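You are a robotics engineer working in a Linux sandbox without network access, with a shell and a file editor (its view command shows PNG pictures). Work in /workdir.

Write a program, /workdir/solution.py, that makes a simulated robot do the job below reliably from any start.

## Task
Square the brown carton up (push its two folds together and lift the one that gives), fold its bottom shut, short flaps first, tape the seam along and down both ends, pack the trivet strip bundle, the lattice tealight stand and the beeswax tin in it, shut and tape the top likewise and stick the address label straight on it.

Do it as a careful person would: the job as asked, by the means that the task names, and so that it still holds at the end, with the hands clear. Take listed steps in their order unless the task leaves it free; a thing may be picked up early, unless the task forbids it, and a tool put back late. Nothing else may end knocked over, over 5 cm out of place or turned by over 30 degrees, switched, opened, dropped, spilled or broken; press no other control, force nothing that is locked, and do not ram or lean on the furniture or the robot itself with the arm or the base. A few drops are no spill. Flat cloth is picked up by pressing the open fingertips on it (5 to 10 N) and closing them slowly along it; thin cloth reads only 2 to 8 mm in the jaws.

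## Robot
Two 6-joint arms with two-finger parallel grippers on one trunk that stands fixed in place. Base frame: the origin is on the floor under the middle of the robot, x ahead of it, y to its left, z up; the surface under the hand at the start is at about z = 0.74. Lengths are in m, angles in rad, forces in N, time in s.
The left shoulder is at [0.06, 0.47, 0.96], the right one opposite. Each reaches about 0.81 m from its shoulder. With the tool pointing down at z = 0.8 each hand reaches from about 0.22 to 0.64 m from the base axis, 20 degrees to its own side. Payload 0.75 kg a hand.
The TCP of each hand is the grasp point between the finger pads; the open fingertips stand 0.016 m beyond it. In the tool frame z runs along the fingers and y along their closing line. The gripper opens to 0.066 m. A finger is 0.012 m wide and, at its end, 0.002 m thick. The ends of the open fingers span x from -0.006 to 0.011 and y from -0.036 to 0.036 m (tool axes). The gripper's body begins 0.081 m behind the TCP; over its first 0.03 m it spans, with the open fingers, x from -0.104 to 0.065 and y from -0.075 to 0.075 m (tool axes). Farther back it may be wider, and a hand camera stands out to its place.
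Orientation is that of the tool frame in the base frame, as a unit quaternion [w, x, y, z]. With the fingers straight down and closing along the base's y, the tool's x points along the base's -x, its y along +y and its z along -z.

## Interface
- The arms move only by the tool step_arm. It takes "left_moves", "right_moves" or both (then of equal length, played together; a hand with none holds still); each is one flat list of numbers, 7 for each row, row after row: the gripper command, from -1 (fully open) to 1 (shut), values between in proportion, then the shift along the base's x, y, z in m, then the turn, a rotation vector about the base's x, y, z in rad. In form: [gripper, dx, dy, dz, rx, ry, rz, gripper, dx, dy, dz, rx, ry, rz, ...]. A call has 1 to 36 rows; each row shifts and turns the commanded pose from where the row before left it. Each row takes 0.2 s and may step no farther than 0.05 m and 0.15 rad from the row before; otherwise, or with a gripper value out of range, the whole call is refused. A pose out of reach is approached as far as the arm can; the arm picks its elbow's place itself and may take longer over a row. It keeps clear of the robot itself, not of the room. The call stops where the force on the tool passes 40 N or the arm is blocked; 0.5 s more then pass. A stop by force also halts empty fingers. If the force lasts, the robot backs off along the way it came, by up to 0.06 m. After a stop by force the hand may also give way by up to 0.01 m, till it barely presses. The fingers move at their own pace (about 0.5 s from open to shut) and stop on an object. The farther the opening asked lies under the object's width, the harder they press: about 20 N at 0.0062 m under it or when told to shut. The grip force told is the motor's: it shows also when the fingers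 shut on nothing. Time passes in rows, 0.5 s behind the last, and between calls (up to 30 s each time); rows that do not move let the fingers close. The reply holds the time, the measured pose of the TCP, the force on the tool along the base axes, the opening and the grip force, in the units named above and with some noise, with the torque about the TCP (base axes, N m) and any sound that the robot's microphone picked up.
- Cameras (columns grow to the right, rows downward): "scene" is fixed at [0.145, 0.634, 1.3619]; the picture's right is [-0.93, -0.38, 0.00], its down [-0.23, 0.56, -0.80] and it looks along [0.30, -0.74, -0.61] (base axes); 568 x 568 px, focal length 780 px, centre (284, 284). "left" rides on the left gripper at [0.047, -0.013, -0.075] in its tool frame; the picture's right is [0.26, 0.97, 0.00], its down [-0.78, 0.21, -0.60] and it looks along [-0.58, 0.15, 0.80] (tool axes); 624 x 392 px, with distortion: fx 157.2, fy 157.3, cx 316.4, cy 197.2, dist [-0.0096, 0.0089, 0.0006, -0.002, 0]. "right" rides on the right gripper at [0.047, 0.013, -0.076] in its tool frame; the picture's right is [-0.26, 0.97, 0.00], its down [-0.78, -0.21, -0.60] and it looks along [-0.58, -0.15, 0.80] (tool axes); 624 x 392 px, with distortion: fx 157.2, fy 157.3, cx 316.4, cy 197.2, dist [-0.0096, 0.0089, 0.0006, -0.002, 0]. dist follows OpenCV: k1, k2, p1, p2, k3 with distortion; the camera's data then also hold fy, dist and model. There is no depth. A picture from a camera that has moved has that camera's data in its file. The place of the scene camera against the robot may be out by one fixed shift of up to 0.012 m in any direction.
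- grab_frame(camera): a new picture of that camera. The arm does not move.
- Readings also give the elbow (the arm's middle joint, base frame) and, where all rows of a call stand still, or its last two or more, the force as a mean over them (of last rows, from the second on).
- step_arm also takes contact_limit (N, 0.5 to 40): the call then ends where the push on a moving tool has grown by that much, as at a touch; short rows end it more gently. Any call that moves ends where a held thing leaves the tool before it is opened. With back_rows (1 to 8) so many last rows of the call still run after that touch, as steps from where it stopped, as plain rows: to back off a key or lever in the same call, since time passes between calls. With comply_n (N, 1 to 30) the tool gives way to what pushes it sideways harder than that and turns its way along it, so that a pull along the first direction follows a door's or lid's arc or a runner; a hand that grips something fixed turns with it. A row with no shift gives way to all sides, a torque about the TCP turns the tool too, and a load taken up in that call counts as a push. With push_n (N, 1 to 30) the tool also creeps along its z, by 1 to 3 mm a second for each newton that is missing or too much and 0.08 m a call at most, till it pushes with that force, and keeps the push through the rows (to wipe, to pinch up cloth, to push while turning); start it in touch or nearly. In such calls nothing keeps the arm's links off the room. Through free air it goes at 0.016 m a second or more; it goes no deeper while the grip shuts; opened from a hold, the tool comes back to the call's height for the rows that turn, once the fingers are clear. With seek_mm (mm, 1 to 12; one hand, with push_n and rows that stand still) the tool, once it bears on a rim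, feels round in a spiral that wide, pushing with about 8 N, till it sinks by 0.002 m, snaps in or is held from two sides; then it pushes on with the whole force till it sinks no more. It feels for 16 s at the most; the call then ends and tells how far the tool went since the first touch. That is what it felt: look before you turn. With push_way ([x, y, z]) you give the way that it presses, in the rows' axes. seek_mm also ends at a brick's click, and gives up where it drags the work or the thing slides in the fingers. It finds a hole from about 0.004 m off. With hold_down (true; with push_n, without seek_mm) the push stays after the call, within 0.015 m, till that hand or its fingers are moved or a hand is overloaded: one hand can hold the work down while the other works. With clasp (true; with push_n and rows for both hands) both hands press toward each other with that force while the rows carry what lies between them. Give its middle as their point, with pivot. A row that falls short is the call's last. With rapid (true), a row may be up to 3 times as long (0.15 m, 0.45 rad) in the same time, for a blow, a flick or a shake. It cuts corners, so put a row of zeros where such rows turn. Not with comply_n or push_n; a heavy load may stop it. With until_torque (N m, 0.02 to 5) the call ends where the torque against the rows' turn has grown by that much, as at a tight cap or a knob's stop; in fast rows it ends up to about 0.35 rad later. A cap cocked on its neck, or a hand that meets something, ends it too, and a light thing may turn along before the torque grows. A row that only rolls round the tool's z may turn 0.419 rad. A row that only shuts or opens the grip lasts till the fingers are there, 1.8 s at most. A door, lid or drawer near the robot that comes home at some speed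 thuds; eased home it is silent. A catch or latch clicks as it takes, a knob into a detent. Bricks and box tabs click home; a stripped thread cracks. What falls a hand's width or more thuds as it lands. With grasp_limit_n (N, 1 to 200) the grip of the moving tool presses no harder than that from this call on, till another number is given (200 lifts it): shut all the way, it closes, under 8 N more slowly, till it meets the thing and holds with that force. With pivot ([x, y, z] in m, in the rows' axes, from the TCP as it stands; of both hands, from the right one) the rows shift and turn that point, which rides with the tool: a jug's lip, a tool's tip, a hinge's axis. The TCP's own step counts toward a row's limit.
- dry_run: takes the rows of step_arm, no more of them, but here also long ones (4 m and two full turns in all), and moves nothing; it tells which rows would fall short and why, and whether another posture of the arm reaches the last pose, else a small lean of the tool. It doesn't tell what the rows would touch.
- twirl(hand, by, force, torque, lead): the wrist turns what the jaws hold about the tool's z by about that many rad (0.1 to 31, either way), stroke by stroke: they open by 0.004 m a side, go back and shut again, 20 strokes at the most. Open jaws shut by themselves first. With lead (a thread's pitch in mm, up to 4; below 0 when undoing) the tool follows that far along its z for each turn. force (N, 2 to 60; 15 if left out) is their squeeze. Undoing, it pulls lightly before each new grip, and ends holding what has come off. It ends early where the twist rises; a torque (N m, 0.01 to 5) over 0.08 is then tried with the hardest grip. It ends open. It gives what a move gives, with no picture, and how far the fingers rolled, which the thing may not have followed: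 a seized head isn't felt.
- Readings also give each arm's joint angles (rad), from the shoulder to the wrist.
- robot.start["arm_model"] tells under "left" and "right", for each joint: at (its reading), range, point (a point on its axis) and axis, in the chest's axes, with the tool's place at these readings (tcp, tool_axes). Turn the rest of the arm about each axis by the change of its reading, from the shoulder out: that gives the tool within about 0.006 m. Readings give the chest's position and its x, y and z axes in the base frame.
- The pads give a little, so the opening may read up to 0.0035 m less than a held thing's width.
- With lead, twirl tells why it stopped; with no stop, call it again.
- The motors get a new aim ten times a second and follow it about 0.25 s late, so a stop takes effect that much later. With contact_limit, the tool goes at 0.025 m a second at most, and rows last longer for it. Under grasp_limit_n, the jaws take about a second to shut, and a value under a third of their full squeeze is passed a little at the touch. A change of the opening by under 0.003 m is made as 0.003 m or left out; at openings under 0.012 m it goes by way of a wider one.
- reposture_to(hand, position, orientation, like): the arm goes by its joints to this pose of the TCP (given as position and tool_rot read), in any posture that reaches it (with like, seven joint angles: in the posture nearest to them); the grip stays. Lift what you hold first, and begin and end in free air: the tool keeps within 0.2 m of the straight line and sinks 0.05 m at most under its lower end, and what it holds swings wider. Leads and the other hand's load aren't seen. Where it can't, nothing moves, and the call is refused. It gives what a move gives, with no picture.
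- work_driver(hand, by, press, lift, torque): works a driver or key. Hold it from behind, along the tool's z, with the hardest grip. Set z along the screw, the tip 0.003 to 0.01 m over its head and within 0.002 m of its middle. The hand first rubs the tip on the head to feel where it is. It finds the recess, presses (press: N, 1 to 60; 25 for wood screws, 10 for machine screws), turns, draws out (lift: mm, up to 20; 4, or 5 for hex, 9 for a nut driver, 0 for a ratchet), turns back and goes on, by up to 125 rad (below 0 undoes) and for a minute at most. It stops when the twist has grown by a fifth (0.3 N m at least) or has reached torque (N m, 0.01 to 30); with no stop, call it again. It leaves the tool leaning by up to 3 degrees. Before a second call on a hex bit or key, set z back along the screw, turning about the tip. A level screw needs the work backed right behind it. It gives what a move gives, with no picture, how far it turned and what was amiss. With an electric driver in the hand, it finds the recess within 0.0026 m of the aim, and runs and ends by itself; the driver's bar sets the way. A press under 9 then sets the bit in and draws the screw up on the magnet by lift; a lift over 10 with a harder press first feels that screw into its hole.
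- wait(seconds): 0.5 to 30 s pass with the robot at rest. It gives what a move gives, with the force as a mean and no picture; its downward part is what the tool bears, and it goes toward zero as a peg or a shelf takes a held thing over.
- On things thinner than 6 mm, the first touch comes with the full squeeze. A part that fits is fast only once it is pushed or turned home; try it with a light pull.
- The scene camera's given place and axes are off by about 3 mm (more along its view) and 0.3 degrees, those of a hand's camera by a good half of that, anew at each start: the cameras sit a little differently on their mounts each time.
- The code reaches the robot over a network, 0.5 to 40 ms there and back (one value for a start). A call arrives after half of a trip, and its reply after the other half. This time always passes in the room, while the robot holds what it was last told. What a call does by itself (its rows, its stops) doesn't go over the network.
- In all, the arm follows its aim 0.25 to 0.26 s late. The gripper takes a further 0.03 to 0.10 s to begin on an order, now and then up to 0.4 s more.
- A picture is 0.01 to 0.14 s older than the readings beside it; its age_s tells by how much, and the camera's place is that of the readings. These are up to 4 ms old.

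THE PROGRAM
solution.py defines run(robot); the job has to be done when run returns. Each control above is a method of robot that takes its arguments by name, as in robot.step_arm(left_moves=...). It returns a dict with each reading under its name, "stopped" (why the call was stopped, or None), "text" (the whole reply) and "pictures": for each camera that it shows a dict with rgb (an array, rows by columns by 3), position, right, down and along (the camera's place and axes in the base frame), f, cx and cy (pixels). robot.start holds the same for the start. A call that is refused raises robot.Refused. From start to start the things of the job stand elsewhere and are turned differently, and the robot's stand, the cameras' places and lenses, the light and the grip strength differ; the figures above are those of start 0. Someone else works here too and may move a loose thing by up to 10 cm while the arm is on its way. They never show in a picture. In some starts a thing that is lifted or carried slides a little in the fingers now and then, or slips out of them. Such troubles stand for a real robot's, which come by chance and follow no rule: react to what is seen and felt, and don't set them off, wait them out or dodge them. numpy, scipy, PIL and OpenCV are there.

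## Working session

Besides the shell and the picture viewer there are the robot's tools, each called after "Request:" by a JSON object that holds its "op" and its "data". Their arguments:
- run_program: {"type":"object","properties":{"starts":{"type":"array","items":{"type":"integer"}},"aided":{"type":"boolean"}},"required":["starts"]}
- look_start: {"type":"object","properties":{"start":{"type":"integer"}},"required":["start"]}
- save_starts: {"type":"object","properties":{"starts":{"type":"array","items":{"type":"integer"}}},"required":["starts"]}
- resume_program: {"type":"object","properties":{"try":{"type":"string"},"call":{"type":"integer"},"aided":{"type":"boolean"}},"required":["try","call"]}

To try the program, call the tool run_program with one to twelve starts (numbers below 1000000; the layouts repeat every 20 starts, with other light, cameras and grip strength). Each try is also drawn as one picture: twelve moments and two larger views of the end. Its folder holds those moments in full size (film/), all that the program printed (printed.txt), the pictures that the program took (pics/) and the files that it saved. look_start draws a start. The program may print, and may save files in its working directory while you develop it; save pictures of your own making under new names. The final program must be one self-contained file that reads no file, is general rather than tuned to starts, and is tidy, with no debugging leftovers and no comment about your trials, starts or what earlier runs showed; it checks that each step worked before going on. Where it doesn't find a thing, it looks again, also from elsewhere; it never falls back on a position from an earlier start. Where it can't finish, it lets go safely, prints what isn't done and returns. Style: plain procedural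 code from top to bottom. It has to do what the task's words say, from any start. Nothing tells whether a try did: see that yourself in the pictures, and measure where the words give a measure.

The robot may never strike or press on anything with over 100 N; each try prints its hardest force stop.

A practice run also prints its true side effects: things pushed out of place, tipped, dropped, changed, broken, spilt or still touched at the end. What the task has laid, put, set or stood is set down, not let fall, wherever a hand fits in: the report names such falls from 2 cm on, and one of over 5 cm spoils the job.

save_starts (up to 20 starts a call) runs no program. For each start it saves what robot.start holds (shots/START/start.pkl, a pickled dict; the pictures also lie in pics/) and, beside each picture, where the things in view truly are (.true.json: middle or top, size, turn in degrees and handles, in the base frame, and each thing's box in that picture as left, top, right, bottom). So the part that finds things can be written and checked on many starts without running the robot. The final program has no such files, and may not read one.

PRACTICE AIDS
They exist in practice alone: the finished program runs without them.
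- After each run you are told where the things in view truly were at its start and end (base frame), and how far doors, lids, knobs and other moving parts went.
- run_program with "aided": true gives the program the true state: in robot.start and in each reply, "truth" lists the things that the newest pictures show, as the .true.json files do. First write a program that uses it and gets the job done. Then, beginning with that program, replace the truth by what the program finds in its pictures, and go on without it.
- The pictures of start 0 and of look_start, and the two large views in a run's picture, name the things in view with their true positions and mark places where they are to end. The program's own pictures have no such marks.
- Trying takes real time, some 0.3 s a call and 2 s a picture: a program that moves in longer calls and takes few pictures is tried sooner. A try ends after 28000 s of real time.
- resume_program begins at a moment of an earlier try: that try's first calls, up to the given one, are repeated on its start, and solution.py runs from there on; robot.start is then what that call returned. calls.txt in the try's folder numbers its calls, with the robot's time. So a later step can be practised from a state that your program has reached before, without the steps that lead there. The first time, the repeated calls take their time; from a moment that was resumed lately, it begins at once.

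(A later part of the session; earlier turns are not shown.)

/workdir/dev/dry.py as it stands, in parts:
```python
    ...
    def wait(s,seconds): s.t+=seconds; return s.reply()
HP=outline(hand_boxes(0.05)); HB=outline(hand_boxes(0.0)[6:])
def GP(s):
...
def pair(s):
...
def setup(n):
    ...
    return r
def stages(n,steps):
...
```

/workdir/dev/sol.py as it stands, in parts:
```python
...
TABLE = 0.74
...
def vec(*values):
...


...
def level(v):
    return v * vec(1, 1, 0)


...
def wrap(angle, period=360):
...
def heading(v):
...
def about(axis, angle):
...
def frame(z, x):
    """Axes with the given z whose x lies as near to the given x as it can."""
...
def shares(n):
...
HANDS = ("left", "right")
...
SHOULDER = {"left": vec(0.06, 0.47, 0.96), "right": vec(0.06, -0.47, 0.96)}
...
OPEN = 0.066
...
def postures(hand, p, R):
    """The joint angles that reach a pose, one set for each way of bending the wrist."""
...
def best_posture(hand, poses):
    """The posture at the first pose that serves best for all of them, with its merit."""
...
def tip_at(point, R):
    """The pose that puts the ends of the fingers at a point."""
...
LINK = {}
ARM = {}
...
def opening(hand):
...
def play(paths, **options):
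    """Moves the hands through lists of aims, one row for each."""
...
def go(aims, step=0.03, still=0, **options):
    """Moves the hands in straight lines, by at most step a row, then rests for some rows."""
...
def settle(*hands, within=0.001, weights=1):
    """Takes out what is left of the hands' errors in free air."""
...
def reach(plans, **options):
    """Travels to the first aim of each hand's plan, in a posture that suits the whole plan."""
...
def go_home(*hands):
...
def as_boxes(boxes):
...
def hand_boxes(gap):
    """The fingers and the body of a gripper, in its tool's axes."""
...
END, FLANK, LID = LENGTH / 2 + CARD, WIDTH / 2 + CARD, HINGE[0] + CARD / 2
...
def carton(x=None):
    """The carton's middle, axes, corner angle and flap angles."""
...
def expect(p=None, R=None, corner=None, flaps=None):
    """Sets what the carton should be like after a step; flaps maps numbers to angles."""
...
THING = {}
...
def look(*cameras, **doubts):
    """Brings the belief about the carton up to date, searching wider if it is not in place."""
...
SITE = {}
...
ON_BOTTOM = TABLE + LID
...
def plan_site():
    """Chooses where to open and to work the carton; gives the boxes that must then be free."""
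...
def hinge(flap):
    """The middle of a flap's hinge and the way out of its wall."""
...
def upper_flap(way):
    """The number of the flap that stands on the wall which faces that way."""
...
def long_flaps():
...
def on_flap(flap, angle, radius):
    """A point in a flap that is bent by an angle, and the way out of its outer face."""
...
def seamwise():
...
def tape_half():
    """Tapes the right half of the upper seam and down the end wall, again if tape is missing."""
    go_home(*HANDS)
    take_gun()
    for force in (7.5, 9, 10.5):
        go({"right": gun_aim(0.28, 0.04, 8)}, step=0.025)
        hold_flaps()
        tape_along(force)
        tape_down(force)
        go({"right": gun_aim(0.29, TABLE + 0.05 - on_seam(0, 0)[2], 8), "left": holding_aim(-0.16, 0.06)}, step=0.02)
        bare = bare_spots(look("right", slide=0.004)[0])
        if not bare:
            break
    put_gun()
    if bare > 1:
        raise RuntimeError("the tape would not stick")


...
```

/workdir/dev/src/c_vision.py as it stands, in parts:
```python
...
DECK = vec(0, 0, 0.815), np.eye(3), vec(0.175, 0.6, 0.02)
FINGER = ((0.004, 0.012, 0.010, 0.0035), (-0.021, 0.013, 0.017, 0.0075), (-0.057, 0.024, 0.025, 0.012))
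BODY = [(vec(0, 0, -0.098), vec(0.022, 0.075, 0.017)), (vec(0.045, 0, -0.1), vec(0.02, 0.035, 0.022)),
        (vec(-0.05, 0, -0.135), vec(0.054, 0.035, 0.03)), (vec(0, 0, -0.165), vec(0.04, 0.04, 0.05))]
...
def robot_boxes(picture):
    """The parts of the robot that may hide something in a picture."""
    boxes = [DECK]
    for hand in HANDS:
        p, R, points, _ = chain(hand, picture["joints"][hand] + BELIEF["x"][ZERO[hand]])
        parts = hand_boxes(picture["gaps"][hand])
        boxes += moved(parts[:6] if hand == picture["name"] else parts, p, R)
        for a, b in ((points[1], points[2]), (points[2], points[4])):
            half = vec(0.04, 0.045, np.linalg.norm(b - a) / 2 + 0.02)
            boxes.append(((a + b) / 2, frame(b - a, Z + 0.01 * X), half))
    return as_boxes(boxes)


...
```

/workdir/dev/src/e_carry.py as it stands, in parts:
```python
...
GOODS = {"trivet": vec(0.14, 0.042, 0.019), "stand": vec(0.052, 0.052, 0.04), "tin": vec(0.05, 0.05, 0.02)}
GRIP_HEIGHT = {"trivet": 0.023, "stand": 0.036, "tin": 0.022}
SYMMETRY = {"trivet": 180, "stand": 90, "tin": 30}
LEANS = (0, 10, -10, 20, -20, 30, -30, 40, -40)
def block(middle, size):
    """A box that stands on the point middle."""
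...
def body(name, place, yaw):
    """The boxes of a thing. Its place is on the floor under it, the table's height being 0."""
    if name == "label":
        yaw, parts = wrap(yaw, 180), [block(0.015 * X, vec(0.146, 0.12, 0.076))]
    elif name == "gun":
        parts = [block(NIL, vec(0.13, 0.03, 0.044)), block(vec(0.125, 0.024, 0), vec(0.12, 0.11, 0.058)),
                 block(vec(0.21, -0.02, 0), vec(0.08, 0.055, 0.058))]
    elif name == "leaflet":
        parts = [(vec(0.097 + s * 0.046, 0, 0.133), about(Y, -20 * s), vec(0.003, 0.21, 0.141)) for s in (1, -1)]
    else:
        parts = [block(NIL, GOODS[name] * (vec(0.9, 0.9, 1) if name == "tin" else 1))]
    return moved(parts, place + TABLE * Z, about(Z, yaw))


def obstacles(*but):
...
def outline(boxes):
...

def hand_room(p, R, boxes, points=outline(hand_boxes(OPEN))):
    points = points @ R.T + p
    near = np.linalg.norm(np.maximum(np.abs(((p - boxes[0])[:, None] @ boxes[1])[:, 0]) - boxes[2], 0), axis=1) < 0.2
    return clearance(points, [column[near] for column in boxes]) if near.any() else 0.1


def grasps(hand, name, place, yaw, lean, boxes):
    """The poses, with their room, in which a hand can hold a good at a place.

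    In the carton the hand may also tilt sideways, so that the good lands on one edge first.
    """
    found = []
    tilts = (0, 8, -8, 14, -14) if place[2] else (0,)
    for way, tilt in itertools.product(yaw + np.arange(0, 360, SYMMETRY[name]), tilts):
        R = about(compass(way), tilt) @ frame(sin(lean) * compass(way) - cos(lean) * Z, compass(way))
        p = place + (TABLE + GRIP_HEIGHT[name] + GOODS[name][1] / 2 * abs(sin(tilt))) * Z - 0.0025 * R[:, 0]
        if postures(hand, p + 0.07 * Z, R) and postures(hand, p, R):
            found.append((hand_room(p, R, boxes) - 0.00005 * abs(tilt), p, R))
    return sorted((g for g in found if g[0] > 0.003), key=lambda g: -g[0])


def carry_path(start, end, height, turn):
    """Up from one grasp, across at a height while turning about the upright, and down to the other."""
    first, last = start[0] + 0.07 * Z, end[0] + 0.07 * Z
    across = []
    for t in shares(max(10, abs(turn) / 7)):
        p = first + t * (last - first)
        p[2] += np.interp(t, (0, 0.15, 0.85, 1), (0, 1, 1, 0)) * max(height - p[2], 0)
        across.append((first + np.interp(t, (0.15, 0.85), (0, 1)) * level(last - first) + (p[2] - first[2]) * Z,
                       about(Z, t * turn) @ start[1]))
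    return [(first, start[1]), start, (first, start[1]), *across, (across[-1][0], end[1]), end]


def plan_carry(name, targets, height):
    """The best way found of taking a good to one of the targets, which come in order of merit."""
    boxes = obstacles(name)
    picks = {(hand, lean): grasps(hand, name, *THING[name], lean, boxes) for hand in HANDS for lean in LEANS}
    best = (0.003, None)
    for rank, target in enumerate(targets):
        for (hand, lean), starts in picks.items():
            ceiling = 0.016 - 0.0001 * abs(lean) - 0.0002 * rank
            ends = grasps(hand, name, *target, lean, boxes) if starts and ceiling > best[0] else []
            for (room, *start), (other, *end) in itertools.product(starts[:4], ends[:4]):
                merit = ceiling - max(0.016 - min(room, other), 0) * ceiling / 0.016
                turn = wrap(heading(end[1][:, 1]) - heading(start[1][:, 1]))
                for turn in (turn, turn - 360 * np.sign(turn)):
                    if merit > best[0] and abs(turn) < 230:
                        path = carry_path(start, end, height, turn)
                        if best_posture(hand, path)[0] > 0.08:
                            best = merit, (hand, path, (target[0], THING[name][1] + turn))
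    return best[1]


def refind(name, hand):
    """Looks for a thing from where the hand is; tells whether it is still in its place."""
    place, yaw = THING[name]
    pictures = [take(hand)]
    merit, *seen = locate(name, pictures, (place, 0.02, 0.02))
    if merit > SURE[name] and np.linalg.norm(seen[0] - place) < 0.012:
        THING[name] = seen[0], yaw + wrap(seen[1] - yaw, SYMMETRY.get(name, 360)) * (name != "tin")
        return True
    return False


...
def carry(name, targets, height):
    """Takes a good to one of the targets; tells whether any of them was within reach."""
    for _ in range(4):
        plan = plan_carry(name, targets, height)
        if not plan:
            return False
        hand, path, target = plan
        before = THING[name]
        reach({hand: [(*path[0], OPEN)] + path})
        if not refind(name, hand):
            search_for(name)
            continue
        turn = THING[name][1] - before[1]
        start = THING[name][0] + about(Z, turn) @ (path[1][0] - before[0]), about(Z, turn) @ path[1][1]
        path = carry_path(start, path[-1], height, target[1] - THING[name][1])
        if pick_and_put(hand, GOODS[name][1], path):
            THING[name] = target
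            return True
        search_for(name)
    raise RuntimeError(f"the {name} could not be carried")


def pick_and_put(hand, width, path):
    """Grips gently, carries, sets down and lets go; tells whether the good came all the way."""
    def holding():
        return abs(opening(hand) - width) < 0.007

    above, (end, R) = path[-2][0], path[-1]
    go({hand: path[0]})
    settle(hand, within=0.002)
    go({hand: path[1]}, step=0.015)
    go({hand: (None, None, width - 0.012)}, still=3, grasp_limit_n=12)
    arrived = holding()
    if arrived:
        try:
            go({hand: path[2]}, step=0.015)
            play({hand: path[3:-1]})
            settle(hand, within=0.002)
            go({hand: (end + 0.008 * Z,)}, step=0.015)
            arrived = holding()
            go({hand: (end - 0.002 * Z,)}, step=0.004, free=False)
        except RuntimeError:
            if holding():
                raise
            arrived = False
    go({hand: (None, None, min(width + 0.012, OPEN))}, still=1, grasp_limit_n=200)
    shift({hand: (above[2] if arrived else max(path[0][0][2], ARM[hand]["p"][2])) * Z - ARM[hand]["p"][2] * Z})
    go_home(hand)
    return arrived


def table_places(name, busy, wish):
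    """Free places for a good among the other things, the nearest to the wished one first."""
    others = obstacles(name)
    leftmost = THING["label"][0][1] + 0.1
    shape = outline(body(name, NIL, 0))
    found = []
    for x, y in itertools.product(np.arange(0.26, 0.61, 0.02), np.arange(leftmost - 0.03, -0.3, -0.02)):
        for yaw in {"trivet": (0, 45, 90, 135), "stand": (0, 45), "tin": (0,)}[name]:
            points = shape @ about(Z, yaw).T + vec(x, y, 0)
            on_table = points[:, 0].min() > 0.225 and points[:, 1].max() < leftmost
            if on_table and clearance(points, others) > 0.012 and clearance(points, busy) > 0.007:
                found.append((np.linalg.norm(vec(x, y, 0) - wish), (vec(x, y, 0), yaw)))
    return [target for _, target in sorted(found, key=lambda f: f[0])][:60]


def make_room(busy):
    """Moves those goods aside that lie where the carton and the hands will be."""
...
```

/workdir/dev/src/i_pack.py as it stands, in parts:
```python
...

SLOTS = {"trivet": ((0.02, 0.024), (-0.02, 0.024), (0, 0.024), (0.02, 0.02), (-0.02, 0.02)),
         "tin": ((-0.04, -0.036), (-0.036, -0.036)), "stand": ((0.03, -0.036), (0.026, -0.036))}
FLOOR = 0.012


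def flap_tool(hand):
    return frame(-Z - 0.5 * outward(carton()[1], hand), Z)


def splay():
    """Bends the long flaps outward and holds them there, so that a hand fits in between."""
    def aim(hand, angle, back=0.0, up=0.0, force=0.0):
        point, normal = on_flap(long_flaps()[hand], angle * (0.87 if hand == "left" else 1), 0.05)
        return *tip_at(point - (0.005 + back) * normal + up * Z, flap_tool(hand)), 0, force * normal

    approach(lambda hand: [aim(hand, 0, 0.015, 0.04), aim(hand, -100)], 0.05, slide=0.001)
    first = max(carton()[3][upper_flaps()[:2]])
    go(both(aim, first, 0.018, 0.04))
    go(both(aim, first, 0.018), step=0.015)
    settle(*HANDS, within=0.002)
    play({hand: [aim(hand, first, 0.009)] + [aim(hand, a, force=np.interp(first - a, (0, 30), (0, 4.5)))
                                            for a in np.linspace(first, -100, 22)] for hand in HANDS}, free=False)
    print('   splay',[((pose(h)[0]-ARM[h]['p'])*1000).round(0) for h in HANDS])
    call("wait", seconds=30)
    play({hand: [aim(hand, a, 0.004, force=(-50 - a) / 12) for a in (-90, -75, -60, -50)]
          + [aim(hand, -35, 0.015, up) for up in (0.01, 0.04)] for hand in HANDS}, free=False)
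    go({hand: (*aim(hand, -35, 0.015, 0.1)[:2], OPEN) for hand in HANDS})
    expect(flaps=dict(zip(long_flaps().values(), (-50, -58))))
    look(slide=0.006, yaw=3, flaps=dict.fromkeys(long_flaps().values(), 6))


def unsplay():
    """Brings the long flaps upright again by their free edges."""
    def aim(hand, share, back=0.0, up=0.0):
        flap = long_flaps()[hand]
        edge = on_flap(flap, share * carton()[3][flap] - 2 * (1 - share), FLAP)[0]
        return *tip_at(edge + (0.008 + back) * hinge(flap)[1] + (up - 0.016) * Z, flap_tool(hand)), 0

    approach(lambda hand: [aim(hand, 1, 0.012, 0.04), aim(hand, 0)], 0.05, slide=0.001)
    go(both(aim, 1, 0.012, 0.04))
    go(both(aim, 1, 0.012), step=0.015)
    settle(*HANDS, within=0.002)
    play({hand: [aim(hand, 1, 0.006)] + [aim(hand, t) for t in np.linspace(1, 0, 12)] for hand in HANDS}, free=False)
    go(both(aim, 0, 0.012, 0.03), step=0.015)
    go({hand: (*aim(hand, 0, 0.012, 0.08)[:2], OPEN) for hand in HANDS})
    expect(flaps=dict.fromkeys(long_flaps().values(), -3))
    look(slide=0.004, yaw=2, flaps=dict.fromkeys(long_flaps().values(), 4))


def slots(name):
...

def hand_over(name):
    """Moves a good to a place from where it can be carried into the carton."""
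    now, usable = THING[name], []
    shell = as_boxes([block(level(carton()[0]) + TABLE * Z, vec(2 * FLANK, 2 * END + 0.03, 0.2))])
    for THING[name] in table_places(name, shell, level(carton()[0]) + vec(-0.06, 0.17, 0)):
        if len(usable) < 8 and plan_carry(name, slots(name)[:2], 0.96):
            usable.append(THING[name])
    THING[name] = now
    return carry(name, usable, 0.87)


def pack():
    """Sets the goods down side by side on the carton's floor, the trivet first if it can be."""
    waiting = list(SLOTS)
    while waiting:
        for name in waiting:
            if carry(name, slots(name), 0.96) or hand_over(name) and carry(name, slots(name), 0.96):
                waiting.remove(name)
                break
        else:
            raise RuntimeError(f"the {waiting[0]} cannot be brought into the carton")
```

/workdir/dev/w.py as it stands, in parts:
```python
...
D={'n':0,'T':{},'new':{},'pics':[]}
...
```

```bash
cd /workdir; python3 - <<'E'
s=open('dev/src/e_carry.py').read()
a=s.index('def carry_path'); b=s.index('def refind')
s=s[:a]+'''def carry_path(start, end, height, turn):
    """Up from one grasp, across at a height while turning about the upright, and down to the other."""
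    above = start[0] + 0.07 * Z, start[1]
    across = [(level(start[0] + t * (end[0] - start[0])) + height * Z, about(Z, t * turn) @ start[1])
              for t in np.r_[0, shares(max(8, abs(turn) / 7))]]
    return [above, start, above, *across, (across[-1][0], end[1]), end]


def route(hand, starts, ends, height):
    """The room, path and turn of the best way from one of some grasps to one of some others."""
    pairs = sorted(itertools.product(starts[:4], ends[:4]), key=lambda pair: -min(pair[0][0], pair[1][0]))
    for (room, *start), (other, *end) in pairs:
        short = wrap(heading(end[1][:, 1]) - heading(start[1][:, 1]))
        for turn in [turn for turn in (short, short - 360 * np.sign(short)) if abs(turn) < 230]:
            path = carry_path(start, end, height, turn)
            if best_posture(hand, path)[0] > 0.08:
                return min(room, other, 0.016), path, turn
    return 0, None, 0


def plan_carry(name, targets, height):
    """The best way found of taking a good to one of the targets, which come in order of merit."""
    boxes = obstacles(name)
    picks = {(hand, lean): grasps(hand, name, *THING[name], lean, boxes) for hand in HANDS for lean in LEANS}
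    best = (0, None)
    for rank, target in enumerate(targets):
        for (hand, lean), starts in picks.items():
            worth = 1 - abs(lean) / 160 - rank / 80
            if starts and worth * min(starts[0][0], 0.016) > best[0]:
                room, path, turn = route(hand, starts, grasps(hand, name, *target, lean, boxes), height)
                if worth * room > best[0]:
                    best = worth * room, (hand, path, (target[0], THING[name][1] + turn))
    return best[1]


'''+s[b:]
a=s.index('def pick_and_put'); b=s.index('def table_places')
s=s[:a]+'''def pick_and_put(hand, width, path, boxed):
    """Grips gently, carries, sets down and lets go; tells whether the good came all the way."""
    def holding():
        return abs(opening(hand) - width) < 0.007

    end, R = path[-1]
    go({hand: path[0]})
    settle(hand, within=0.002)
    go({hand: path[1]}, step=0.015)
    go({hand: (None, None, width - 0.012)}, still=3, grasp_limit_n=12)
    arrived = holding()
    if arrived:
        try:
            go({hand: path[2]}, step=0.015)
            go({hand: path[3]})
            play({hand: path[4:-1]})
            if boxed:
                before = carton()[0]
                look(hand, slide=0.002)
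                end = end + level(carton()[0] - before)
                go({hand: (level(end) + path[-2][0][2] * Z,)})
            go({hand: (end + 0.07 * Z,)}, step=0.02)
            settle(hand, within=0.002)
            go({hand: (end + 0.008 * Z,)}, step=0.015)
            settle(hand, within=0.002)
            arrived = holding()
            go({hand: (end - 0.002 * Z,)}, step=0.004, free=False)
        except RuntimeError:
            if holding():
                raise
            arrived = False
    go({hand: (None, None, min(width + 0.01, OPEN))}, still=1, grasp_limit_n=200)
    go({hand: (level(ARM[hand]["p"]) + path[-2][0][2] * Z,)}, step=0.02)
    go_home(hand)
    return arrived


'''+s[b:]
s=s.replace("if pick_and_put(hand, GOODS[name][1], path):","if pick_and_put(hand, GOODS[name][1], path, target[0][2] > 0):")
open('dev/src/e_carry.py','w').write(s)
s=open('dev/src/i_pack.py').read()
a=s.index('def hand_over'); b=s.index('def pack')
s=s[:a]+'''def hand_over(name):
    """Moves a good to a place from where the right hand can carry it into the carton."""
    boxes, middle = obstacles(name), level(carton()[0])
    landings = {lean: sorted((g for slot in slots(name) for g in grasps("right", name, *slot, lean, boxes)),
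                             key=lambda g: -g[0]) for lean in LEANS}
    shell = as_boxes([block(middle + TABLE * Z, vec(2 * FLANK, 2 * END + 0.03, 0.2))])
    usable = (place for place in table_places(name, shell, middle + vec(-0.06, 0.17, 0))
              if any(route("right", grasps("right", name, *place, lean, boxes), ends, OVER_FLAPS)[0] > 0.0045
                     for lean, ends in landings.items() if ends))
    return carry(name, list(itertools.islice(usable, 10)), 0.87)


'''+s[b:]
s=s.replace("0.96)","OVER_FLAPS)").replace("FLOOR = 0.012","FLOOR, OVER_FLAPS = 0.012, 0.96")
open('dev/src/i_pack.py','w').write(s)
E
dev/build
cat > /tmp/d6.py <<'E'
import sys; sys.path.insert(0,'/workdir/dev')
from dry import *
D['warn']=0.004
def room():
    b=plan_site(); make_room(b); LINK['robot'].log=[]
    expect(SITE['spot']+ON_BOTTOM*Z,frame(Z,Y),90,{**dict.fromkeys(range(4,8),90),**dict.fromkeys(range(4),0)})
_pp=sol.pick_and_put; notes=[]
def pp(hand,width,path,boxed):
    n=[k for k in GOODS if GOODS[k][1]==width][0]; D['ignore']=(n,); B=obstacles(n)
    notes.append('%s:%s(%.2f,%.2f) %d/%d lean%d'%(hand[0],n[:3],*path[-1][0][:2],hand_room(*path[1],B)*1000,hand_room(*path[-1],B)*1000,np.degrees(np.arccos(-path[1][1][2,2])))); return _pp(hand,width,path,boxed)
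sol.pick_and_put=pp
def pk():
    notes.clear(); pack(); return ' '.join(notes)
for n in map(int,sys.argv[1:]): D['ignore']=(); stages(n,[('room',room),('splay',splay),('pack',pk),('unsplay',unsplay)])
E
seq 0 19 | xargs -P 2 -n 10 python3 /tmp/d6.py
```

```text
 0 splay FAIL the left hand cannot work at [ 0.27 -0.16  0.95] [('approach', 1357), ('reach', 392)] (1s)
 1 splay FAIL the left hand cannot work at [ 0.27 -0.16  0.95] [('approach', 1357), ('reach', 392)] (0s)
 2 splay FAIL the left hand cannot work at [ 0.27 -0.16  0.95] [('approach', 1357), ('reach', 392)] (0s)
 3 splay FAIL the left hand cannot work at [ 0.27 -0.16  0.95] [('approach', 1357), ('reach', 392)] (0s)
 4 splay FAIL the left hand cannot work at [ 0.27 -0.16  0.95] [('approach', 1357), ('reach', 392)] (2s)
 5 splay FAIL the left hand cannot work at [ 0.27 -0.16  0.95] [('approach', 1357), ('reach', 392)] (0s)
 6 splay FAIL the left hand cannot work at [ 0.27 -0.16  0.95] [('approach', 1357), ('reach', 392)] (1s)
 7 splay FAIL the left hand cannot work at [ 0.26 -0.14  0.99] [('approach', 1357), ('reach', 392)] (1s)
 8 splay FAIL the left hand cannot work at [ 0.27 -0.18  0.95] [('approach', 1357), ('reach', 392)] (1s)
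 9 splay FAIL the left hand cannot work at [ 0.27 -0.16  0.95] [('approach', 1357), ('reach', 392)] (0s)
10 |splay room 12l lim 0.20 r 0.56 hh 8 body 3 pack FAIL the trivet cannot be brought into the carton [('pack', 1743)] (6s)
11 splay FAIL the left hand cannot work at [ 0.27 -0.16  0.95] [('approach', 1357), ('reach', 392)] (2s)
12 splay FAIL the left hand cannot reach [ 0.24 -0.15  0.99] [('go', 306), ('play', 294)] (1s)
13 splay FAIL the left hand cannot work at [ 0.27 -0.16  0.95] [('approach', 1357), ('reach', 392)] (0s)
14 splay FAIL the left hand cannot work at [ 0.27 -0.16  0.95] [('approach', 1357), ('reach', 392)] (1s)
15 splay FAIL the left hand cannot work at [ 0.27 -0.18  0.95] [('approach', 1357), ('reach', 392)] (1s)
16 splay FAIL the left hand cannot work at [ 0.27 -0.16  0.95] [('approach', 1357), ('reach', 392)] (2s)
17 splay FAIL the left hand cannot work at [ 0.26 -0.18  0.95] [('approach', 1357), ('reach', 392)] (1s)
18 splay FAIL the left hand cannot work at [ 0.27 -0.16  0.95] [('approach', 1357), ('reach', 392)] (0s)
19 splay FAIL the left hand cannot work at [ 0.27 -0.16  0.95] [('approach', 1357), ('reach', 392)] (0s)
```

```bash
cd /workdir; python3 - <<'E'
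s=open('dev/src/i_pack.py').read()
a=s.index('def flap_tool'); b=s.index('def splay')
s=s[:a]+'''def finger_at(hand, point):
    """Shut fingertips by a long flap, a little to the left of the given point, where both arms reach."""
    slant = 0.15 * hinge(long_flaps()[hand])[1] - (0.8 if hand == "left" else -0.4) * seamwise()
    return *tip_at(point - 0.04 * seamwise(), frame(-Z - slant, Z)), 0


'''+s[b:]
s=s.replace("return *tip_at(point - (0.005 + back) * normal + up * Z, flap_tool(hand)), 0, force * normal","return *finger_at(hand, point - (0.005 + back) * normal + up * Z), force * normal")
s=s.replace("return *tip_at(edge + (0.008 + back) * hinge(flap)[1] + (up - 0.016) * Z, flap_tool(hand)), 0","return finger_at(hand, edge + (0.006 + back) * hinge(flap)[1] + (up - 0.016) * Z)")
s=s.replace("*aim(hand, -35, 0.015, 0.1)[:2], OPEN","*aim(hand, -35, 0.015, 0.07)[:2], OPEN").replace("*aim(hand, 0, 0.012, 0.08)[:2], OPEN","*aim(hand, 0, 0.012, 0.06)[:2], OPEN")
open('dev/src/i_pack.py','w').write(s)
E
dev/build; seq 0 3 | xargs -P 2 -n 2 python3 /tmp/d6.py
cat > /tmp/f2.py <<'E'
import sys; sys.path.insert(0,'/workdir/dev')
from dry import *
setup(0); THING.clear()
for near,far in ((-45,-50),(-50,-58)):
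    expect(vec(0.32,-0.17,ON_BOTTOM),frame(Z,Y),90,{**dict.fromkeys(range(4,8),90),**dict.fromkeys(range(4),0)})
    expect(flaps={upper_flap(-X):near,upper_flap(X):far}); B=obstacles()
    for name in SLOTS:
        for s in slots(name):
            print(name,s[0].round(3),[(lean,round(g[0]*1000),round(heading(g[2][:,0])),round(np.degrees(np.arcsin(g[2][2,1])))) for lean in LEANS for g in grasps('right',name,*s,lean,B)[:2]])
E
python3 /tmp/f2.py
```

```text
 2 splay FAIL the left hand cannot reach [ 0.21 -0.12  0.89] [('play', 294)] (1s)
 3 splay FAIL the left hand cannot reach [ 0.21 -0.12  0.89] [('play', 294)] (1s)
 0 splay FAIL the left hand cannot reach [ 0.21 -0.12  0.89] [('play', 294)] (1s)
 1 splay FAIL the left hand cannot reach [ 0.21 -0.12  0.89] [('play', 294)] (1s)
trivet [ 0.344 -0.19   0.012] []
trivet [ 0.344 -0.15   0.012] []
trivet [ 0.344 -0.17   0.012] []
trivet [ 0.34  -0.19   0.012] []
trivet [ 0.34  -0.15   0.012] []
tin [ 0.284 -0.13   0.012] [(-20, 9, 5, -14)]
tin [ 0.284 -0.134  0.012] [(-20, 10, 5, -14), (-20, 4, 3, -8)]
stand [ 0.284 -0.2    0.012] [(10, 10, 179, -8), (10, 8, 178, -14), (-10, 11, -1, 8), (-10, 9, -2, 14), (-20, 16, -5, 14), (-20, 10, -3, 8)]
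stand [ 0.284 -0.196  0.012] [(10, 10, 179, -8), (10, 8, 178, -14), (-10, 13, -1, 8), (-10, 9, -2, 14), (-20, 16, -5, 14), (-20, 14, -3, 8)]
trivet [ 0.344 -0.19   0.012] []
trivet [ 0.344 -0.15   0.012] []
trivet [ 0.344 -0.17   0.012] []
trivet [ 0.34  -0.19   0.012] []
trivet [ 0.34  -0.15   0.012] []
tin [ 0.284 -0.13   0.012] [(-20, 9, 5, -14)]
tin [ 0.284 -0.134  0.012] [(-10, 5, 1, -8), (-20, 10, 5, -14), (-20, 4, 3, -8)]
stand [ 0.284 -0.2    0.012] [(10, 12, 178, -14), (10, 11, 179, -8), (-10, 14, -2, 14), (-10, 11, -1, 8), (-20, 16, -5, 14), (-20, 10, -3, 8)]
stand [ 0.284 -0.196  0.012] [(0, 4, 0, 0), (10, 14, 179, -8), (10, 12, 178, -14), (-10, 14, -1, 8), (-10, 14, -2, 14), (-20, 16, -5, 14), (-20, 14, -3, 8), (-30, 3, 0, 0)]
```

```bash
cd /workdir; python3 - <<'E'
s=open('dev/src/e_carry.py').read()
s=s.replace('''    tilts = (0, 8, -8, 14, -14) if place[2] else (0,)
''','''    tilts = (0, 8, -8, 14, -14) if place[2] else (0,)
    points = LETTING_GO[name] if place[2] else OPEN_HAND
''').replace("hand_room(p, R, boxes) - 0.00005","hand_room(p, R, boxes, points) - 0.00005")
s=s.replace('''def hand_room(p, R, boxes, points=outline(hand_boxes(OPEN))):
''','''OPEN_HAND = outline(hand_boxes(OPEN))
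LETTING_GO = {name: outline(hand_boxes(size[1] + 0.008)) for name, size in GOODS.items()}


def hand_room(p, R, boxes, points=OPEN_HAND):
''')
open('dev/src/e_carry.py','w').write(s)
E
dev/build; python3 /tmp/f2.py | grep trivet
cat > /tmp/f3.py <<'E'
import sys; sys.path.insert(0,'/workdir/dev')
from dry import *
setup(0); THING.clear()
expect(vec(0.32,-0.17,ON_BOTTOM),frame(Z,Y),90,{**dict.fromkeys(range(4,8),90),**dict.fromkeys(range(4),0)})
for a in (0,-30,-60,-87):
    point, normal = on_flap(long_flaps()['left'], a, 0.05); p,R,_=finger_at('left',point)
    print(a,p,np.linalg.norm(p-0.2*R[:,2]-SHOULDER['left']),postures('left',p,R))
E
python3 /tmp/f3.py
```

```text
trivet [ 0.344 -0.19   0.012] []
trivet [ 0.344 -0.15   0.012] []
trivet [ 0.344 -0.17   0.012] []
trivet [ 0.34  -0.19   0.012] [(0, 6, -90, -8)]
trivet [ 0.34  -0.15   0.012] [(0, 6, 90, 8)]
trivet [ 0.344 -0.19   0.012] []
trivet [ 0.344 -0.15   0.012] []
trivet [ 0.344 -0.17   0.012] []
trivet [ 0.34  -0.19   0.012] [(0, 6, -90, -8), (-20, 5, 87, 8)]
trivet [ 0.34  -0.15   0.012] [(0, 6, 90, 8), (-20, 5, -87, -8)]
0 [ 0.2464 -0.1201  0.9052] 0.5037881636544342 [array([-1.2341,  0.5921,  1.3737, -0.1975,  0.5065, -2.8506]), array([-1.2341,  0.5921,  1.3737,  2.9441, -0.5065,  0.291 ])]
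-30 [ 0.2214 -0.1201  0.8985] 0.4949473803375829 [array([-1.2826,  0.5769,  1.4252, -0.1455,  0.4631, -2.9314]), array([-1.2826,  0.5769,  1.4252,  2.9961, -0.4631,  0.2102])]
-60 [ 0.2031 -0.1201  0.8802] 0.4869929618410386 [array([-1.3191,  0.5898,  1.4701, -0.1072,  0.4017, -2.9914]), array([-1.3191,  0.5898,  1.4701,  3.0344, -0.4017,  0.1502])]
-87 [ 0.1965 -0.1201  0.8578] 0.482440223591182 [array([-1.3325,  0.6228,  1.4951, -0.0996,  0.3427, -3.0067]), array([-1.3325,  0.6228,  1.4951,  3.042 , -0.3427,  0.1349])]
```

```bash
cd /workdir; python3 - <<'E'
s=open('dev/src/c_vision.py').read()
s=s.replace("FINGER = ((0.004, 0.012, 0.010, 0.0035), (-0.021, 0.013, 0.017, 0.0075), (-0.057, 0.024, 0.025, 0.012))",
"FINGER = ((0.004, 0.012, 0.010, 0.0035), (-0.021, 0.013, 0.017, 0.007), (-0.046, 0.012, 0.023, 0.0095),\n          (-0.07, 0.012, 0.025, 0.012))")
s=s.replace("parts[:6] if","parts[:-len(BODY)] if")
open('dev/src/c_vision.py','w').write(s)
s=open('dev/src/i_pack.py').read()
s=s.replace('''(0.8 if hand == "left" else -0.4)''','''(0.7 if hand == "left" else -0.4)''').replace("frame(-Z - slant, Z)","frame(-Z - slant, Z + 0.2 * X)")
s=s.replace('''((0.02, 0.024), (-0.02, 0.024), (0, 0.024), (0.02, 0.02), (-0.02, 0.02))''','''((0.02, 0.023), (-0.02, 0.023), (0.02, 0.02), (-0.02, 0.02))''')
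open('dev/src/i_pack.py','w').write(s)
E
sed -i 's/hand_boxes(0.0)\[6:\]/hand_boxes(0.0)[8:]/' dev/dry.py; dev/build; python3 /tmp/f2.py | grep trivet; python3 /tmp/f3.py; seq 0 19 | xargs -P 2 -n 10 python3 /tmp/d6.py
```

```text
trivet [ 0.343 -0.19   0.012] [(0, 7, -90, -8)]
trivet [ 0.343 -0.15   0.012] [(0, 7, 90, 8)]
trivet [ 0.34  -0.19   0.012] [(0, 6, -90, -8)]
trivet [ 0.34  -0.15   0.012] [(0, 6, 90, 8)]
trivet [ 0.343 -0.19   0.012] [(0, 7, -90, -8), (-20, 3, 87, 8)]
trivet [ 0.343 -0.15   0.012] [(0, 7, 90, 8), (-20, 3, -87, -8)]
trivet [ 0.34  -0.19   0.012] [(0, 6, -90, -8), (-20, 5, 87, 8)]
trivet [ 0.34  -0.15   0.012] [(0, 6, 90, 8), (-20, 5, -87, -8)]
0 [ 0.2463 -0.1209  0.9058] 0.5153090508528169 [array([-1.2436,  0.6153,  1.3033, -0.1183,  0.6081,  3.026 ]), array([-1.2436,  0.6153,  1.3033,  3.0233, -0.6081, -0.1156])]
-30 [ 0.2213 -0.1209  0.8991] 0.5066221290558962 [array([-1.2913,  0.5988,  1.3567, -0.0741,  0.5671,  2.9524]), array([-1.2913,  0.5988,  1.3567,  3.0675, -0.5671, -0.1892])]
-60 [ 0.203  -0.1209  0.8808] 0.49860092274336737 [array([-1.3271,  0.6095,  1.4042, -0.039 ,  0.5072,  2.8949]), array([-1.3271,  0.6095,  1.4042,  3.1025, -0.5072, -0.2467])]
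-87 [ 0.1964 -0.1209  0.8584] 0.4938039655251996 [array([-1.3403,  0.64  ,  1.4318, -0.0261,  0.4487,  2.8736]), array([-1.3403,  0.64  ,  1.4318,  3.1155, -0.4487, -0.268 ])]
 0 splay FAIL the left hand cannot work at [ 0.26 -0.09  0.99] [('approach', 1363), ('reach', 392)] (1s)
 1 splay FAIL the left hand cannot work at [ 0.26 -0.09  0.99] [('approach', 1363), ('reach', 392)] (0s)
 2 splay FAIL the left hand cannot work at [ 0.26 -0.09  0.99] [('approach', 1363), ('reach', 392)] (0s)
 3 splay FAIL the left hand cannot work at [ 0.26 -0.09  0.99] [('approach', 1363), ('reach', 392)] (0s)
 4 splay FAIL the left hand cannot work at [ 0.26 -0.09  0.99] [('approach', 1363), ('reach', 392)] (2s)
 5 splay FAIL the left hand cannot work at [ 0.26 -0.09  0.99] [('approach', 1363), ('reach', 392)] (0s)
 6 splay FAIL the left hand cannot work at [ 0.26 -0.09  0.99] [('approach', 1363), ('reach', 392)] (1s)
 7 splay FAIL the left hand cannot work at [ 0.25 -0.09  0.99] [('approach', 1363), ('reach', 392)] (1s)
 8 splay FAIL the left hand cannot work at [ 0.26 -0.11  0.99] [('approach', 1363), ('reach', 392)] (2s)
 9 splay FAIL the left hand cannot work at [ 0.26 -0.09  0.99] [('approach', 1363), ('reach', 392)] (0s)
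10 splay FAIL the left hand cannot work at [ 0.26 -0.03  0.99] [('approach', 1363), ('reach', 392)] (1s)
11 splay FAIL the left hand cannot work at [ 0.26 -0.09  0.99] [('approach', 1363), ('reach', 392)] (2s)
12 splay FAIL the left hand cannot work at [ 0.26 -0.08  0.99] [('approach', 1363), ('reach', 392)] (1s)
13 splay FAIL the left hand cannot work at [ 0.26 -0.09  0.99] [('approach', 1363), ('reach', 392)] (0s)
14 splay FAIL the left hand cannot work at [ 0.26 -0.09  0.99] [('approach', 1363), ('reach', 392)] (1s)
15 splay FAIL the left hand cannot work at [ 0.26 -0.11  0.99] [('approach', 1363), ('reach', 392)] (1s)
16 splay FAIL the left hand cannot work at [ 0.26 -0.09  0.99] [('approach', 1363), ('reach', 392)] (2s)
17 splay FAIL the left hand cannot reach [ 0.25 -0.13  0.97] [('go', 306), ('play', 294)] (1s)
18 splay FAIL the left hand cannot work at [ 0.26 -0.09  0.99] [('approach', 1363), ('reach', 392)] (0s)
19 splay FAIL the left hand cannot work at [ 0.26 -0.09  0.99] [('approach', 1363), ('reach', 392)] (0s)
```

```bash
cd /workdir; cp dev/src/i_pack.py /tmp/i.py; for v in "Z + 0.5 * X" "Z - 0.4 * X" "Z + 0.5 * SIDE[hand] * X" "Z - 0.4 * SIDE[hand] * X"; do python3 - "$v" <<'E'
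import sys
open('/workdir/dev/src/i_pack.py','w').write(open('/tmp/i.py').read().replace("Z + 0.2 * X",sys.argv[1]))
E
dev/build; echo "$v"; python3 /tmp/d6.py 8 | cut -c1-420; done
```

```text
Z + 0.5 * X
 8 |splay room 21l lim 0.22 r 0.55 hh 23 body 14 |pack room 15r lim 0.13 r 0.59 hh -30 body 4 r:tri(0.34,-0.21) 8/1 lean19 r:tin(0.28,-0.15) 33/10 lean19 r:sta(0.28,-0.22) 10/7 lean9 |unsplay room 28l lim 0.17 r 0.54 hh 68 body 36 (4s)
Z - 0.4 * X
 8 |splay room 3l lim 0.40 r 0.55 hh 22 body 6 @splay:1695 |pack room 15r lim 0.13 r 0.59 hh -35 body 4 r:tri(0.34,-0.21) 8/1 lean19 r:tin(0.28,-0.15) 33/10 lean19 r:sta(0.28,-0.22) 10/7 lean9 |unsplay room 23l lim 0.40 r 0.54 hh 74 body 49 (4s)
Z + 0.5 * SIDE[hand] * X
 8 |splay room 21l lim 0.22 r 0.55 hh 29 body 9 |pack room 15r lim 0.13 r 0.59 hh -30 body 4 r:tri(0.34,-0.21) 8/1 lean19 r:tin(0.28,-0.15) 33/10 lean19 r:sta(0.28,-0.22) 10/7 lean9 |unsplay room 28l lim 0.30 r 0.54 hh 78 body 36 (4s)
Z - 0.4 * SIDE[hand] * X
 8 |splay room 3l lim 0.31 r 0.55 hh 14 body 15 @splay:1695 |pack room 15r lim 0.13 r 0.59 hh -35 body 4 r:tri(0.34,-0.21) 8/1 lean19 r:tin(0.28,-0.15) 33/10 lean19 r:sta(0.28,-0.22) 10/7 lean9 |unsplay room 23l lim 0.32 r 0.54 hh 64 body 53 (4s)
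```

```bash
cd /workdir; python3 - <<'E'
s=open('/tmp/i.py').read().replace("Z + 0.2 * X","Z + 0.5 * SIDE[hand] * X").replace("    waiting = list(SLOTS)\n","    go_home(*HANDS)\n    waiting = list(SLOTS)\n")
open('/workdir/dev/src/i_pack.py','w').write(s)
E
dev/build; sed -i 's/hand_room(\*path\[-1\],B)/hand_room(*path[-1],B,LETTING_GO[n])/' /tmp/d6.py; seq 0 19 | xargs -P 2 -n 10 python3 /tmp/d6.py | sed 's/|splay[^|]*//; s/|unsplay[^(]*//' | cut -c1-330
```

```text
 0 
 1 |pack room -3r lim 0.15 r 0.60 hh 27 body 3 @pack:1748/carry:1052/reach:393 l:tri(0.32,0.09) 26/22 lean0 r:tri(0.34,-0.19) 10/5 lean19 r:tin(0.28,-0.13) 33/11 lean19 r:sta(0.28,-0.20) 9/10 lean19 (4s)
 2 
 3 
 4 
 5 
 6 |pack room 11r lim 0.09 r 0.60 hh 40 body -1 l:tri(0.34,0.06) 34/22 lean0 r:tri(0.34,-0.19) 13/5 lean19 r:tin(0.28,-0.13) 8/9 lean19 r:sta(0.26,0.02) 4/6 lean29 r:sta(0.29,-0.20) 20/6 lean9 (5s)
 7 
 8 |pack room 15r lim 0.13 r 0.59 hh 46 body 4 r:tri(0.34,-0.21) 8/5 lean19 r:tin(0.28,-0.15) 33/11 lean19 r:sta(0.28,-0.22) 10/10 lean9 (4s)
 9 
10 |pack room 8l lim 0.17 r 0.59 hh -29 body -0 l:tri(0.30,0.10) 6/20 lean29 r:tri(0.34,-0.13) 11/5 lean19 l:tin(0.26,0.10) 11/30 lean0 r:tin(0.28,-0.07) 5/9 lean19 l:sta(0.26,0.10) 46/30 lean0 r:sta(0.28,-0.14) 5/14 lean19 (7s)
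11 |pack room 10l lim 0.08 r 0.59 hh 28 body 0 l:tri(0.28,0.04) 27/31 lean0 r:tri(0.34,-0.19) 31/7 lean0 r:tin(0.28,0.06) 10/12 lean29 r:tin(0.28,-0.13) 20/11 lean19 l:sta(0.26,-0.00) 7/10 lean29 r:sta(0.29,-0.20) 12/10 lean9 (7s)
12 |pack room 15r lim 0.18 r 0.58 hh 18 body 4 r:tin(0.28,-0.12) 40/11 lean19 l:tri(0.30,0.05) 33/25 lean0 r:tri(0.34,-0.18) 25/5 lean19 l:sta(0.26,0.03) 36/18 lean0 r:sta(0.29,-0.19) 5/10 lean9 (5s)
13 |pack room 15r lim 0.16 r 0.59 hh 32 body 3 l:tri(0.28,0.04) 39/31 lean0 r:tri(0.34,-0.19) 31/7 lean0 l:tin(0.26,0.04) 30/25 lean0 r:tin(0.28,-0.13) 20/5 lean9 l:sta(0.26,0.02) 16/20 lean9 r:sta(0.29,-0.20) 20/10 lean9 (6s)
14 |pack room 15r lim 0.07 r 0.60 hh 48 body -1 l:tri(0.28,0.05) 50/31 lean0 r:tri(0.34,-0.19) 9/5 lean19 r:tin(0.28,-0.13) 14/11 lean19 r:sta(0.26,0.01) 4/20 lean9 r:sta(0.29,-0.20) 20/10 lean9 (5s)
15 |pack room 11r lim 0.09 r 0.58 hh 12 body 5 l:tri(0.30,0.01) 22/17 lean0 r:tri(0.34,-0.21) 17/7 lean0 l:tin(0.26,-0.02) 11/24 lean39 r:tin(0.28,-0.15) 4/9 lean19 l:sta(0.26,0.01) 79/23 lean0 r:sta(0.29,-0.22) 20/6 lean9 (7s)
16 
17 |pack room 11r lim 0.14 r 0.58 hh 75 body -2 l:tri(0.30,0.01) 18/17 lean9 r:tri(0.33,-0.21) 17/7 lean0 r:tin(0.27,-0.15) 6/9 lean19 l:sta(0.26,0.01) 46/24 lean0 r:sta(0.27,-0.22) 17/6 lean19 (5s)
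18 
19 
```

```bash
cd /workdir; python3 /tmp/d6.py 0 2 | cut -c1-300
```

```text
 0 |splay room 21l lim 0.19 r 0.53 hh 29 body 9 pack FAIL the stand cannot be brought into the carton [('pack', 1752)] (4s)
 2 |splay room 21l lim 0.19 r 0.53 hh 29 body 9 pack FAIL the stand cannot be brought into the carton [('pack', 1752)] (3s)
```

```bash
cd /workdir; cat > /tmp/d7.py <<'E'
import sys; n=int(sys.argv[1]); sys.argv=sys.argv[:2]
exec(open('/tmp/d6.py').read())
print({k:(v[0].round(3).tolist(),round(float(v[1]))) for k,v in THING.items()}); print(notes)
name='stand'; boxes, middle = obstacles(name), level(carton()[0])
landings = {lean: sorted((g for slot in slots(name) for g in grasps("right", name, *slot, lean, boxes)), key=lambda g: -g[0]) for lean in LEANS}
print({l:[(round(g[0]*1000),round(heading(g[2][:,0]))) for g in v] for l,v in landings.items()})
print({l:[(round(g[0]*1000),round(heading(g[2][:,0]))) for g in grasps('left',name,*THING[name],l,boxes)] for l in LEANS})
shell = as_boxes([block(middle + TABLE * Z, vec(2 * FLANK, 2 * END + 0.03, 0.2))])
for place in table_places(name, shell, middle + vec(-0.06, 0.17, 0))[:12]:
    print(place,[(lean,len(s),round(route("right", s, ends, OVER_FLAPS)[0]*1000)) for lean, ends in landings.items() if ends for s in [grasps("right", name, *place, lean, boxes)]])
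E
python3 /tmp/d7.py 0 | cut -c1-400
```

```text
 0 |splay room 21l lim 0.19 r 0.53 hh 29 body 9 pack FAIL the stand cannot be brought into the carton [('pack', 1752)] (4s)
{'trivet': ([0.34, -0.19, 0.012], -90), 'stand': ([0.42, 0.049, 0.0], 90), 'tin': ([0.284, -0.134, 0.012], 60), 'label': ([0.548, 0.119, 0.0], 29), 'leaflet': ([0.556, -0.178, 0.0], -6), 'gun': ([0.36, -0.568, 0.0], 8)}
['l:tri(0.32,0.05) 15/18 lean0', 'r:tri(0.34,-0.19) 10/5 lean19', 'r:tin(0.28,-0.13) 28/11 lean19']
{0: [], 10: [], -10: [], 20: [], -20: [], 30: [], -30: [], 40: [], -40: []}
{0: [(38, 180), (37, 0), (32, -90), (4, 90)], 10: [(36, 0), (34, 180), (28, -90)], -10: [(36, 180), (28, -90), (27, 0), (24, 90)], 20: [(36, 0), (20, -90)], -20: [(36, 180), (21, 90)], 30: [(36, 0), (13, -90)], -30: [(36, 180), (13, 90)], 40: [(36, 0), (6, -90)], -40: [(36, 180), (7, 90)]}
(array([0.26 , 0.009, 0.   ]), 0) []
(array([ 0.26 , -0.011,  0.   ]), 0) []
(array([0.28 , 0.009, 0.   ]), 0) []
(array([0.28 , 0.009, 0.   ]), 45) []
(array([ 0.28 , -0.011,  0.   ]), 0) []
(array([0.26 , 0.029, 0.   ]), 0) []
(array([0.28 , 0.029, 0.   ]), 0) []
(array([0.28 , 0.029, 0.   ]), 45) []
(array([0.3  , 0.009, 0.   ]), 0) []
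(array([0.3  , 0.009, 0.   ]), 45) []
(array([ 0.3  , -0.011,  0.   ]), 0) []
(array([0.26 , 0.049, 0.   ]), 0) []
```

```bash
cd /workdir; python3 - <<'E'
s=open('dev/src/e_carry.py').read()
s=s.replace('''    else:
        parts = [block(NIL, GOODS[name] * (vec(0.9, 0.9, 1) if name == "tin" else 1))]
''','''    elif name == "tin":
        parts = [(0.01 * Z, about(Z, a), GOODS[name] * vec(0.49, 0.13, 0.5)) for a in range(0, 180, 30)]
    else:
        parts = [block(NIL, GOODS[name])]
''').replace('"stand": 0.036','"stand": 0.039')
open('dev/src/e_carry.py','w').write(s)
s=open('dev/src/i_pack.py').read()
s=s.replace('''((-0.04, -0.036), (-0.036, -0.036)), "stand": ((0.03, -0.036), (0.026, -0.036))''','''((-0.04, -0.036), (-0.036, -0.036)), "stand": ((0.028, -0.035), (0.033, -0.035))''')
open('dev/src/i_pack.py','w').write(s)
E
dev/build; seq 0 19 | xargs -P 2 -n 10 python3 /tmp/d6.py | sed 's/|splay[^p]*p/p/; s/|unsplay[^(]*//; s/lean/L/g' | cut -c1-330
```

```text
 0 pack room 16r lim 0.16 r 0.60 hh 26 body 8 l:tri(0.30,0.03) 15/15 L0 r:tri(0.34,-0.19) 15/7 L0 r:tin(0.28,-0.13) 28/11 L19 l:sta(0.26,0.03) 38/26 L0 r:sta(0.28,-0.20) 15/11 L9 (6s)
 1 play:1701 |pack room -3r lim 0.15 r 0.60 hh 26 body 4 @pack:1750/carry:1054/reach:393 l:tri(0.30,0.09) 26/22 L0 r:tri(0.34,-0.19) 13/5 L19 r:tin(0.28,-0.13) 33/11 L19 r:sta(0.28,-0.20) 9/11 L19 (5s)
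 2 pack room 16r lim 0.17 r 0.59 hh 47 body 4 l:tri(0.40,0.06) 17/21 L0 r:tri(0.34,-0.19) 12/5 L19 r:tin(0.28,-0.13) 47/11 L19 l:sta(0.26,0.03) 43/20 L19 r:sta(0.28,-0.20) 20/11 L9 (5s)
 3 pack FAIL the stand cannot be brought into the carton [('pack', 1754)] (4s)
 4 pack FAIL the trivet cannot be brought into the carton [('pack', 1754)] (6s)
 5 pack FAIL the trivet cannot be brought into the carton [('pack', 1754)] (6s)
 6 pack room 17r lim 0.10 r 0.60 hh 13 body -2 r:tin(0.28,-0.13) 16/11 L19 l:tri(0.28,0.04) 34/31 L0 r:tri(0.34,-0.19) 31/7 L0 r:sta(0.26,0.02) 5/6 L29 r:sta(0.29,-0.20) 22/11 L9 (7s)
 7 pack FAIL the trivet cannot be brought into the carton [('pack', 1754)] (5s)
 8 pack room 16r lim 0.13 r 0.59 hh 46 body 4 r:tri(0.34,-0.21) 8/5 L19 r:tin(0.28,-0.15) 33/11 L19 r:sta(0.28,-0.22) 13/11 L9 (5s)
 9 pack room 10r lim 0.14 r 0.59 hh 3 body 4 l:tri(0.26,0.12) 32/13 L0 r:tri(0.34,-0.19) 10/5 L19 r:tin(0.28,-0.13) 34/11 L19 l:sta(0.28,0.00) 13/28 L29 r:sta(0.29,-0.20) 16/11 L9 (6s)
10 pack room 8l lim 0.17 r 0.59 hh -29 body -0 l:tri(0.30,0.10) 6/20 L29 r:tri(0.34,-0.13) 11/5 L19 l:tin(0.26,0.10) 11/30 L0 r:tin(0.28,-0.07) 5/9 L19 l:sta(0.26,0.10) 49/30 L0 r:sta(0.28,-0.14) 5/10 L19 (8s)
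11 pack room 11l lim 0.08 r 0.59 hh 28 body 0 l:tri(0.28,0.04) 27/31 L0 r:tri(0.34,-0.19) 31/7 L0 r:tin(0.28,0.06) 10/12 L29 r:tin(0.28,-0.13) 20/11 L19 l:sta(0.26,-0.00) 6/12 L29 r:sta(0.29,-0.20) 12/11 L9 (10s)
12 pack room 12r lim 0.18 r 0.58 hh 18 body 4 r:tin(0.28,-0.12) 40/11 L19 l:tri(0.30,0.05) 33/25 L0 r:tri(0.34,-0.18) 25/5 L19 l:sta(0.26,0.03) 36/18 L0 r:sta(0.29,-0.19) 5/6 L9 (7s)
13 pack room 17r lim 0.16 r 0.59 hh 32 body 3 l:tri(0.28,0.04) 39/31 L0 r:tri(0.34,-0.19) 31/7 L0 l:tin(0.26,0.04) 30/25 L0 r:tin(0.28,-0.13) 20/5 L9 l:sta(0.26,0.02) 17/22 L9 r:sta(0.29,-0.20) 22/11 L9 (7s)
14 pack room 10r lim 0.18 r 0.59 hh 16 body 2 l:tri(0.28,0.11) 50/28 L0 r:tri(0.34,-0.19) 18/5 L19 r:tin(0.28,-0.13) 36/11 L19 r:sta(0.28,-0.20) 3/3 L29 (5s)
15 pack room 12l lim 0.09 r 0.58 hh 12 body 5 l:tri(0.30,0.01) 22/17 L0 r:tri(0.34,-0.21) 17/7 L0 l:tin(0.26,-0.02) 11/24 L39 r:tin(0.28,-0.15) 4/9 L19 l:sta(0.26,0.01) 80/23 L0 r:sta(0.29,-0.22) 22/14 L9 (8s)
16 pack FAIL the stand cannot be brought into the carton [('pack', 1754)] (6s)
17 pack room 14r lim 0.14 r 0.58 hh 10 body -2 l:tri(0.30,0.01) 18/17 L9 r:tri(0.33,-0.21) 17/7 L0 r:tin(0.27,-0.15) 6/9 L19 r:sta(0.27,-0.22) 30/3 L29 (5s)
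18 pack FAIL the stand cannot be brought into the carton [('pack', 1754)] (6s)
19 pack FAIL the stand cannot be brought into the carton [('pack', 1754)] (5s)
```

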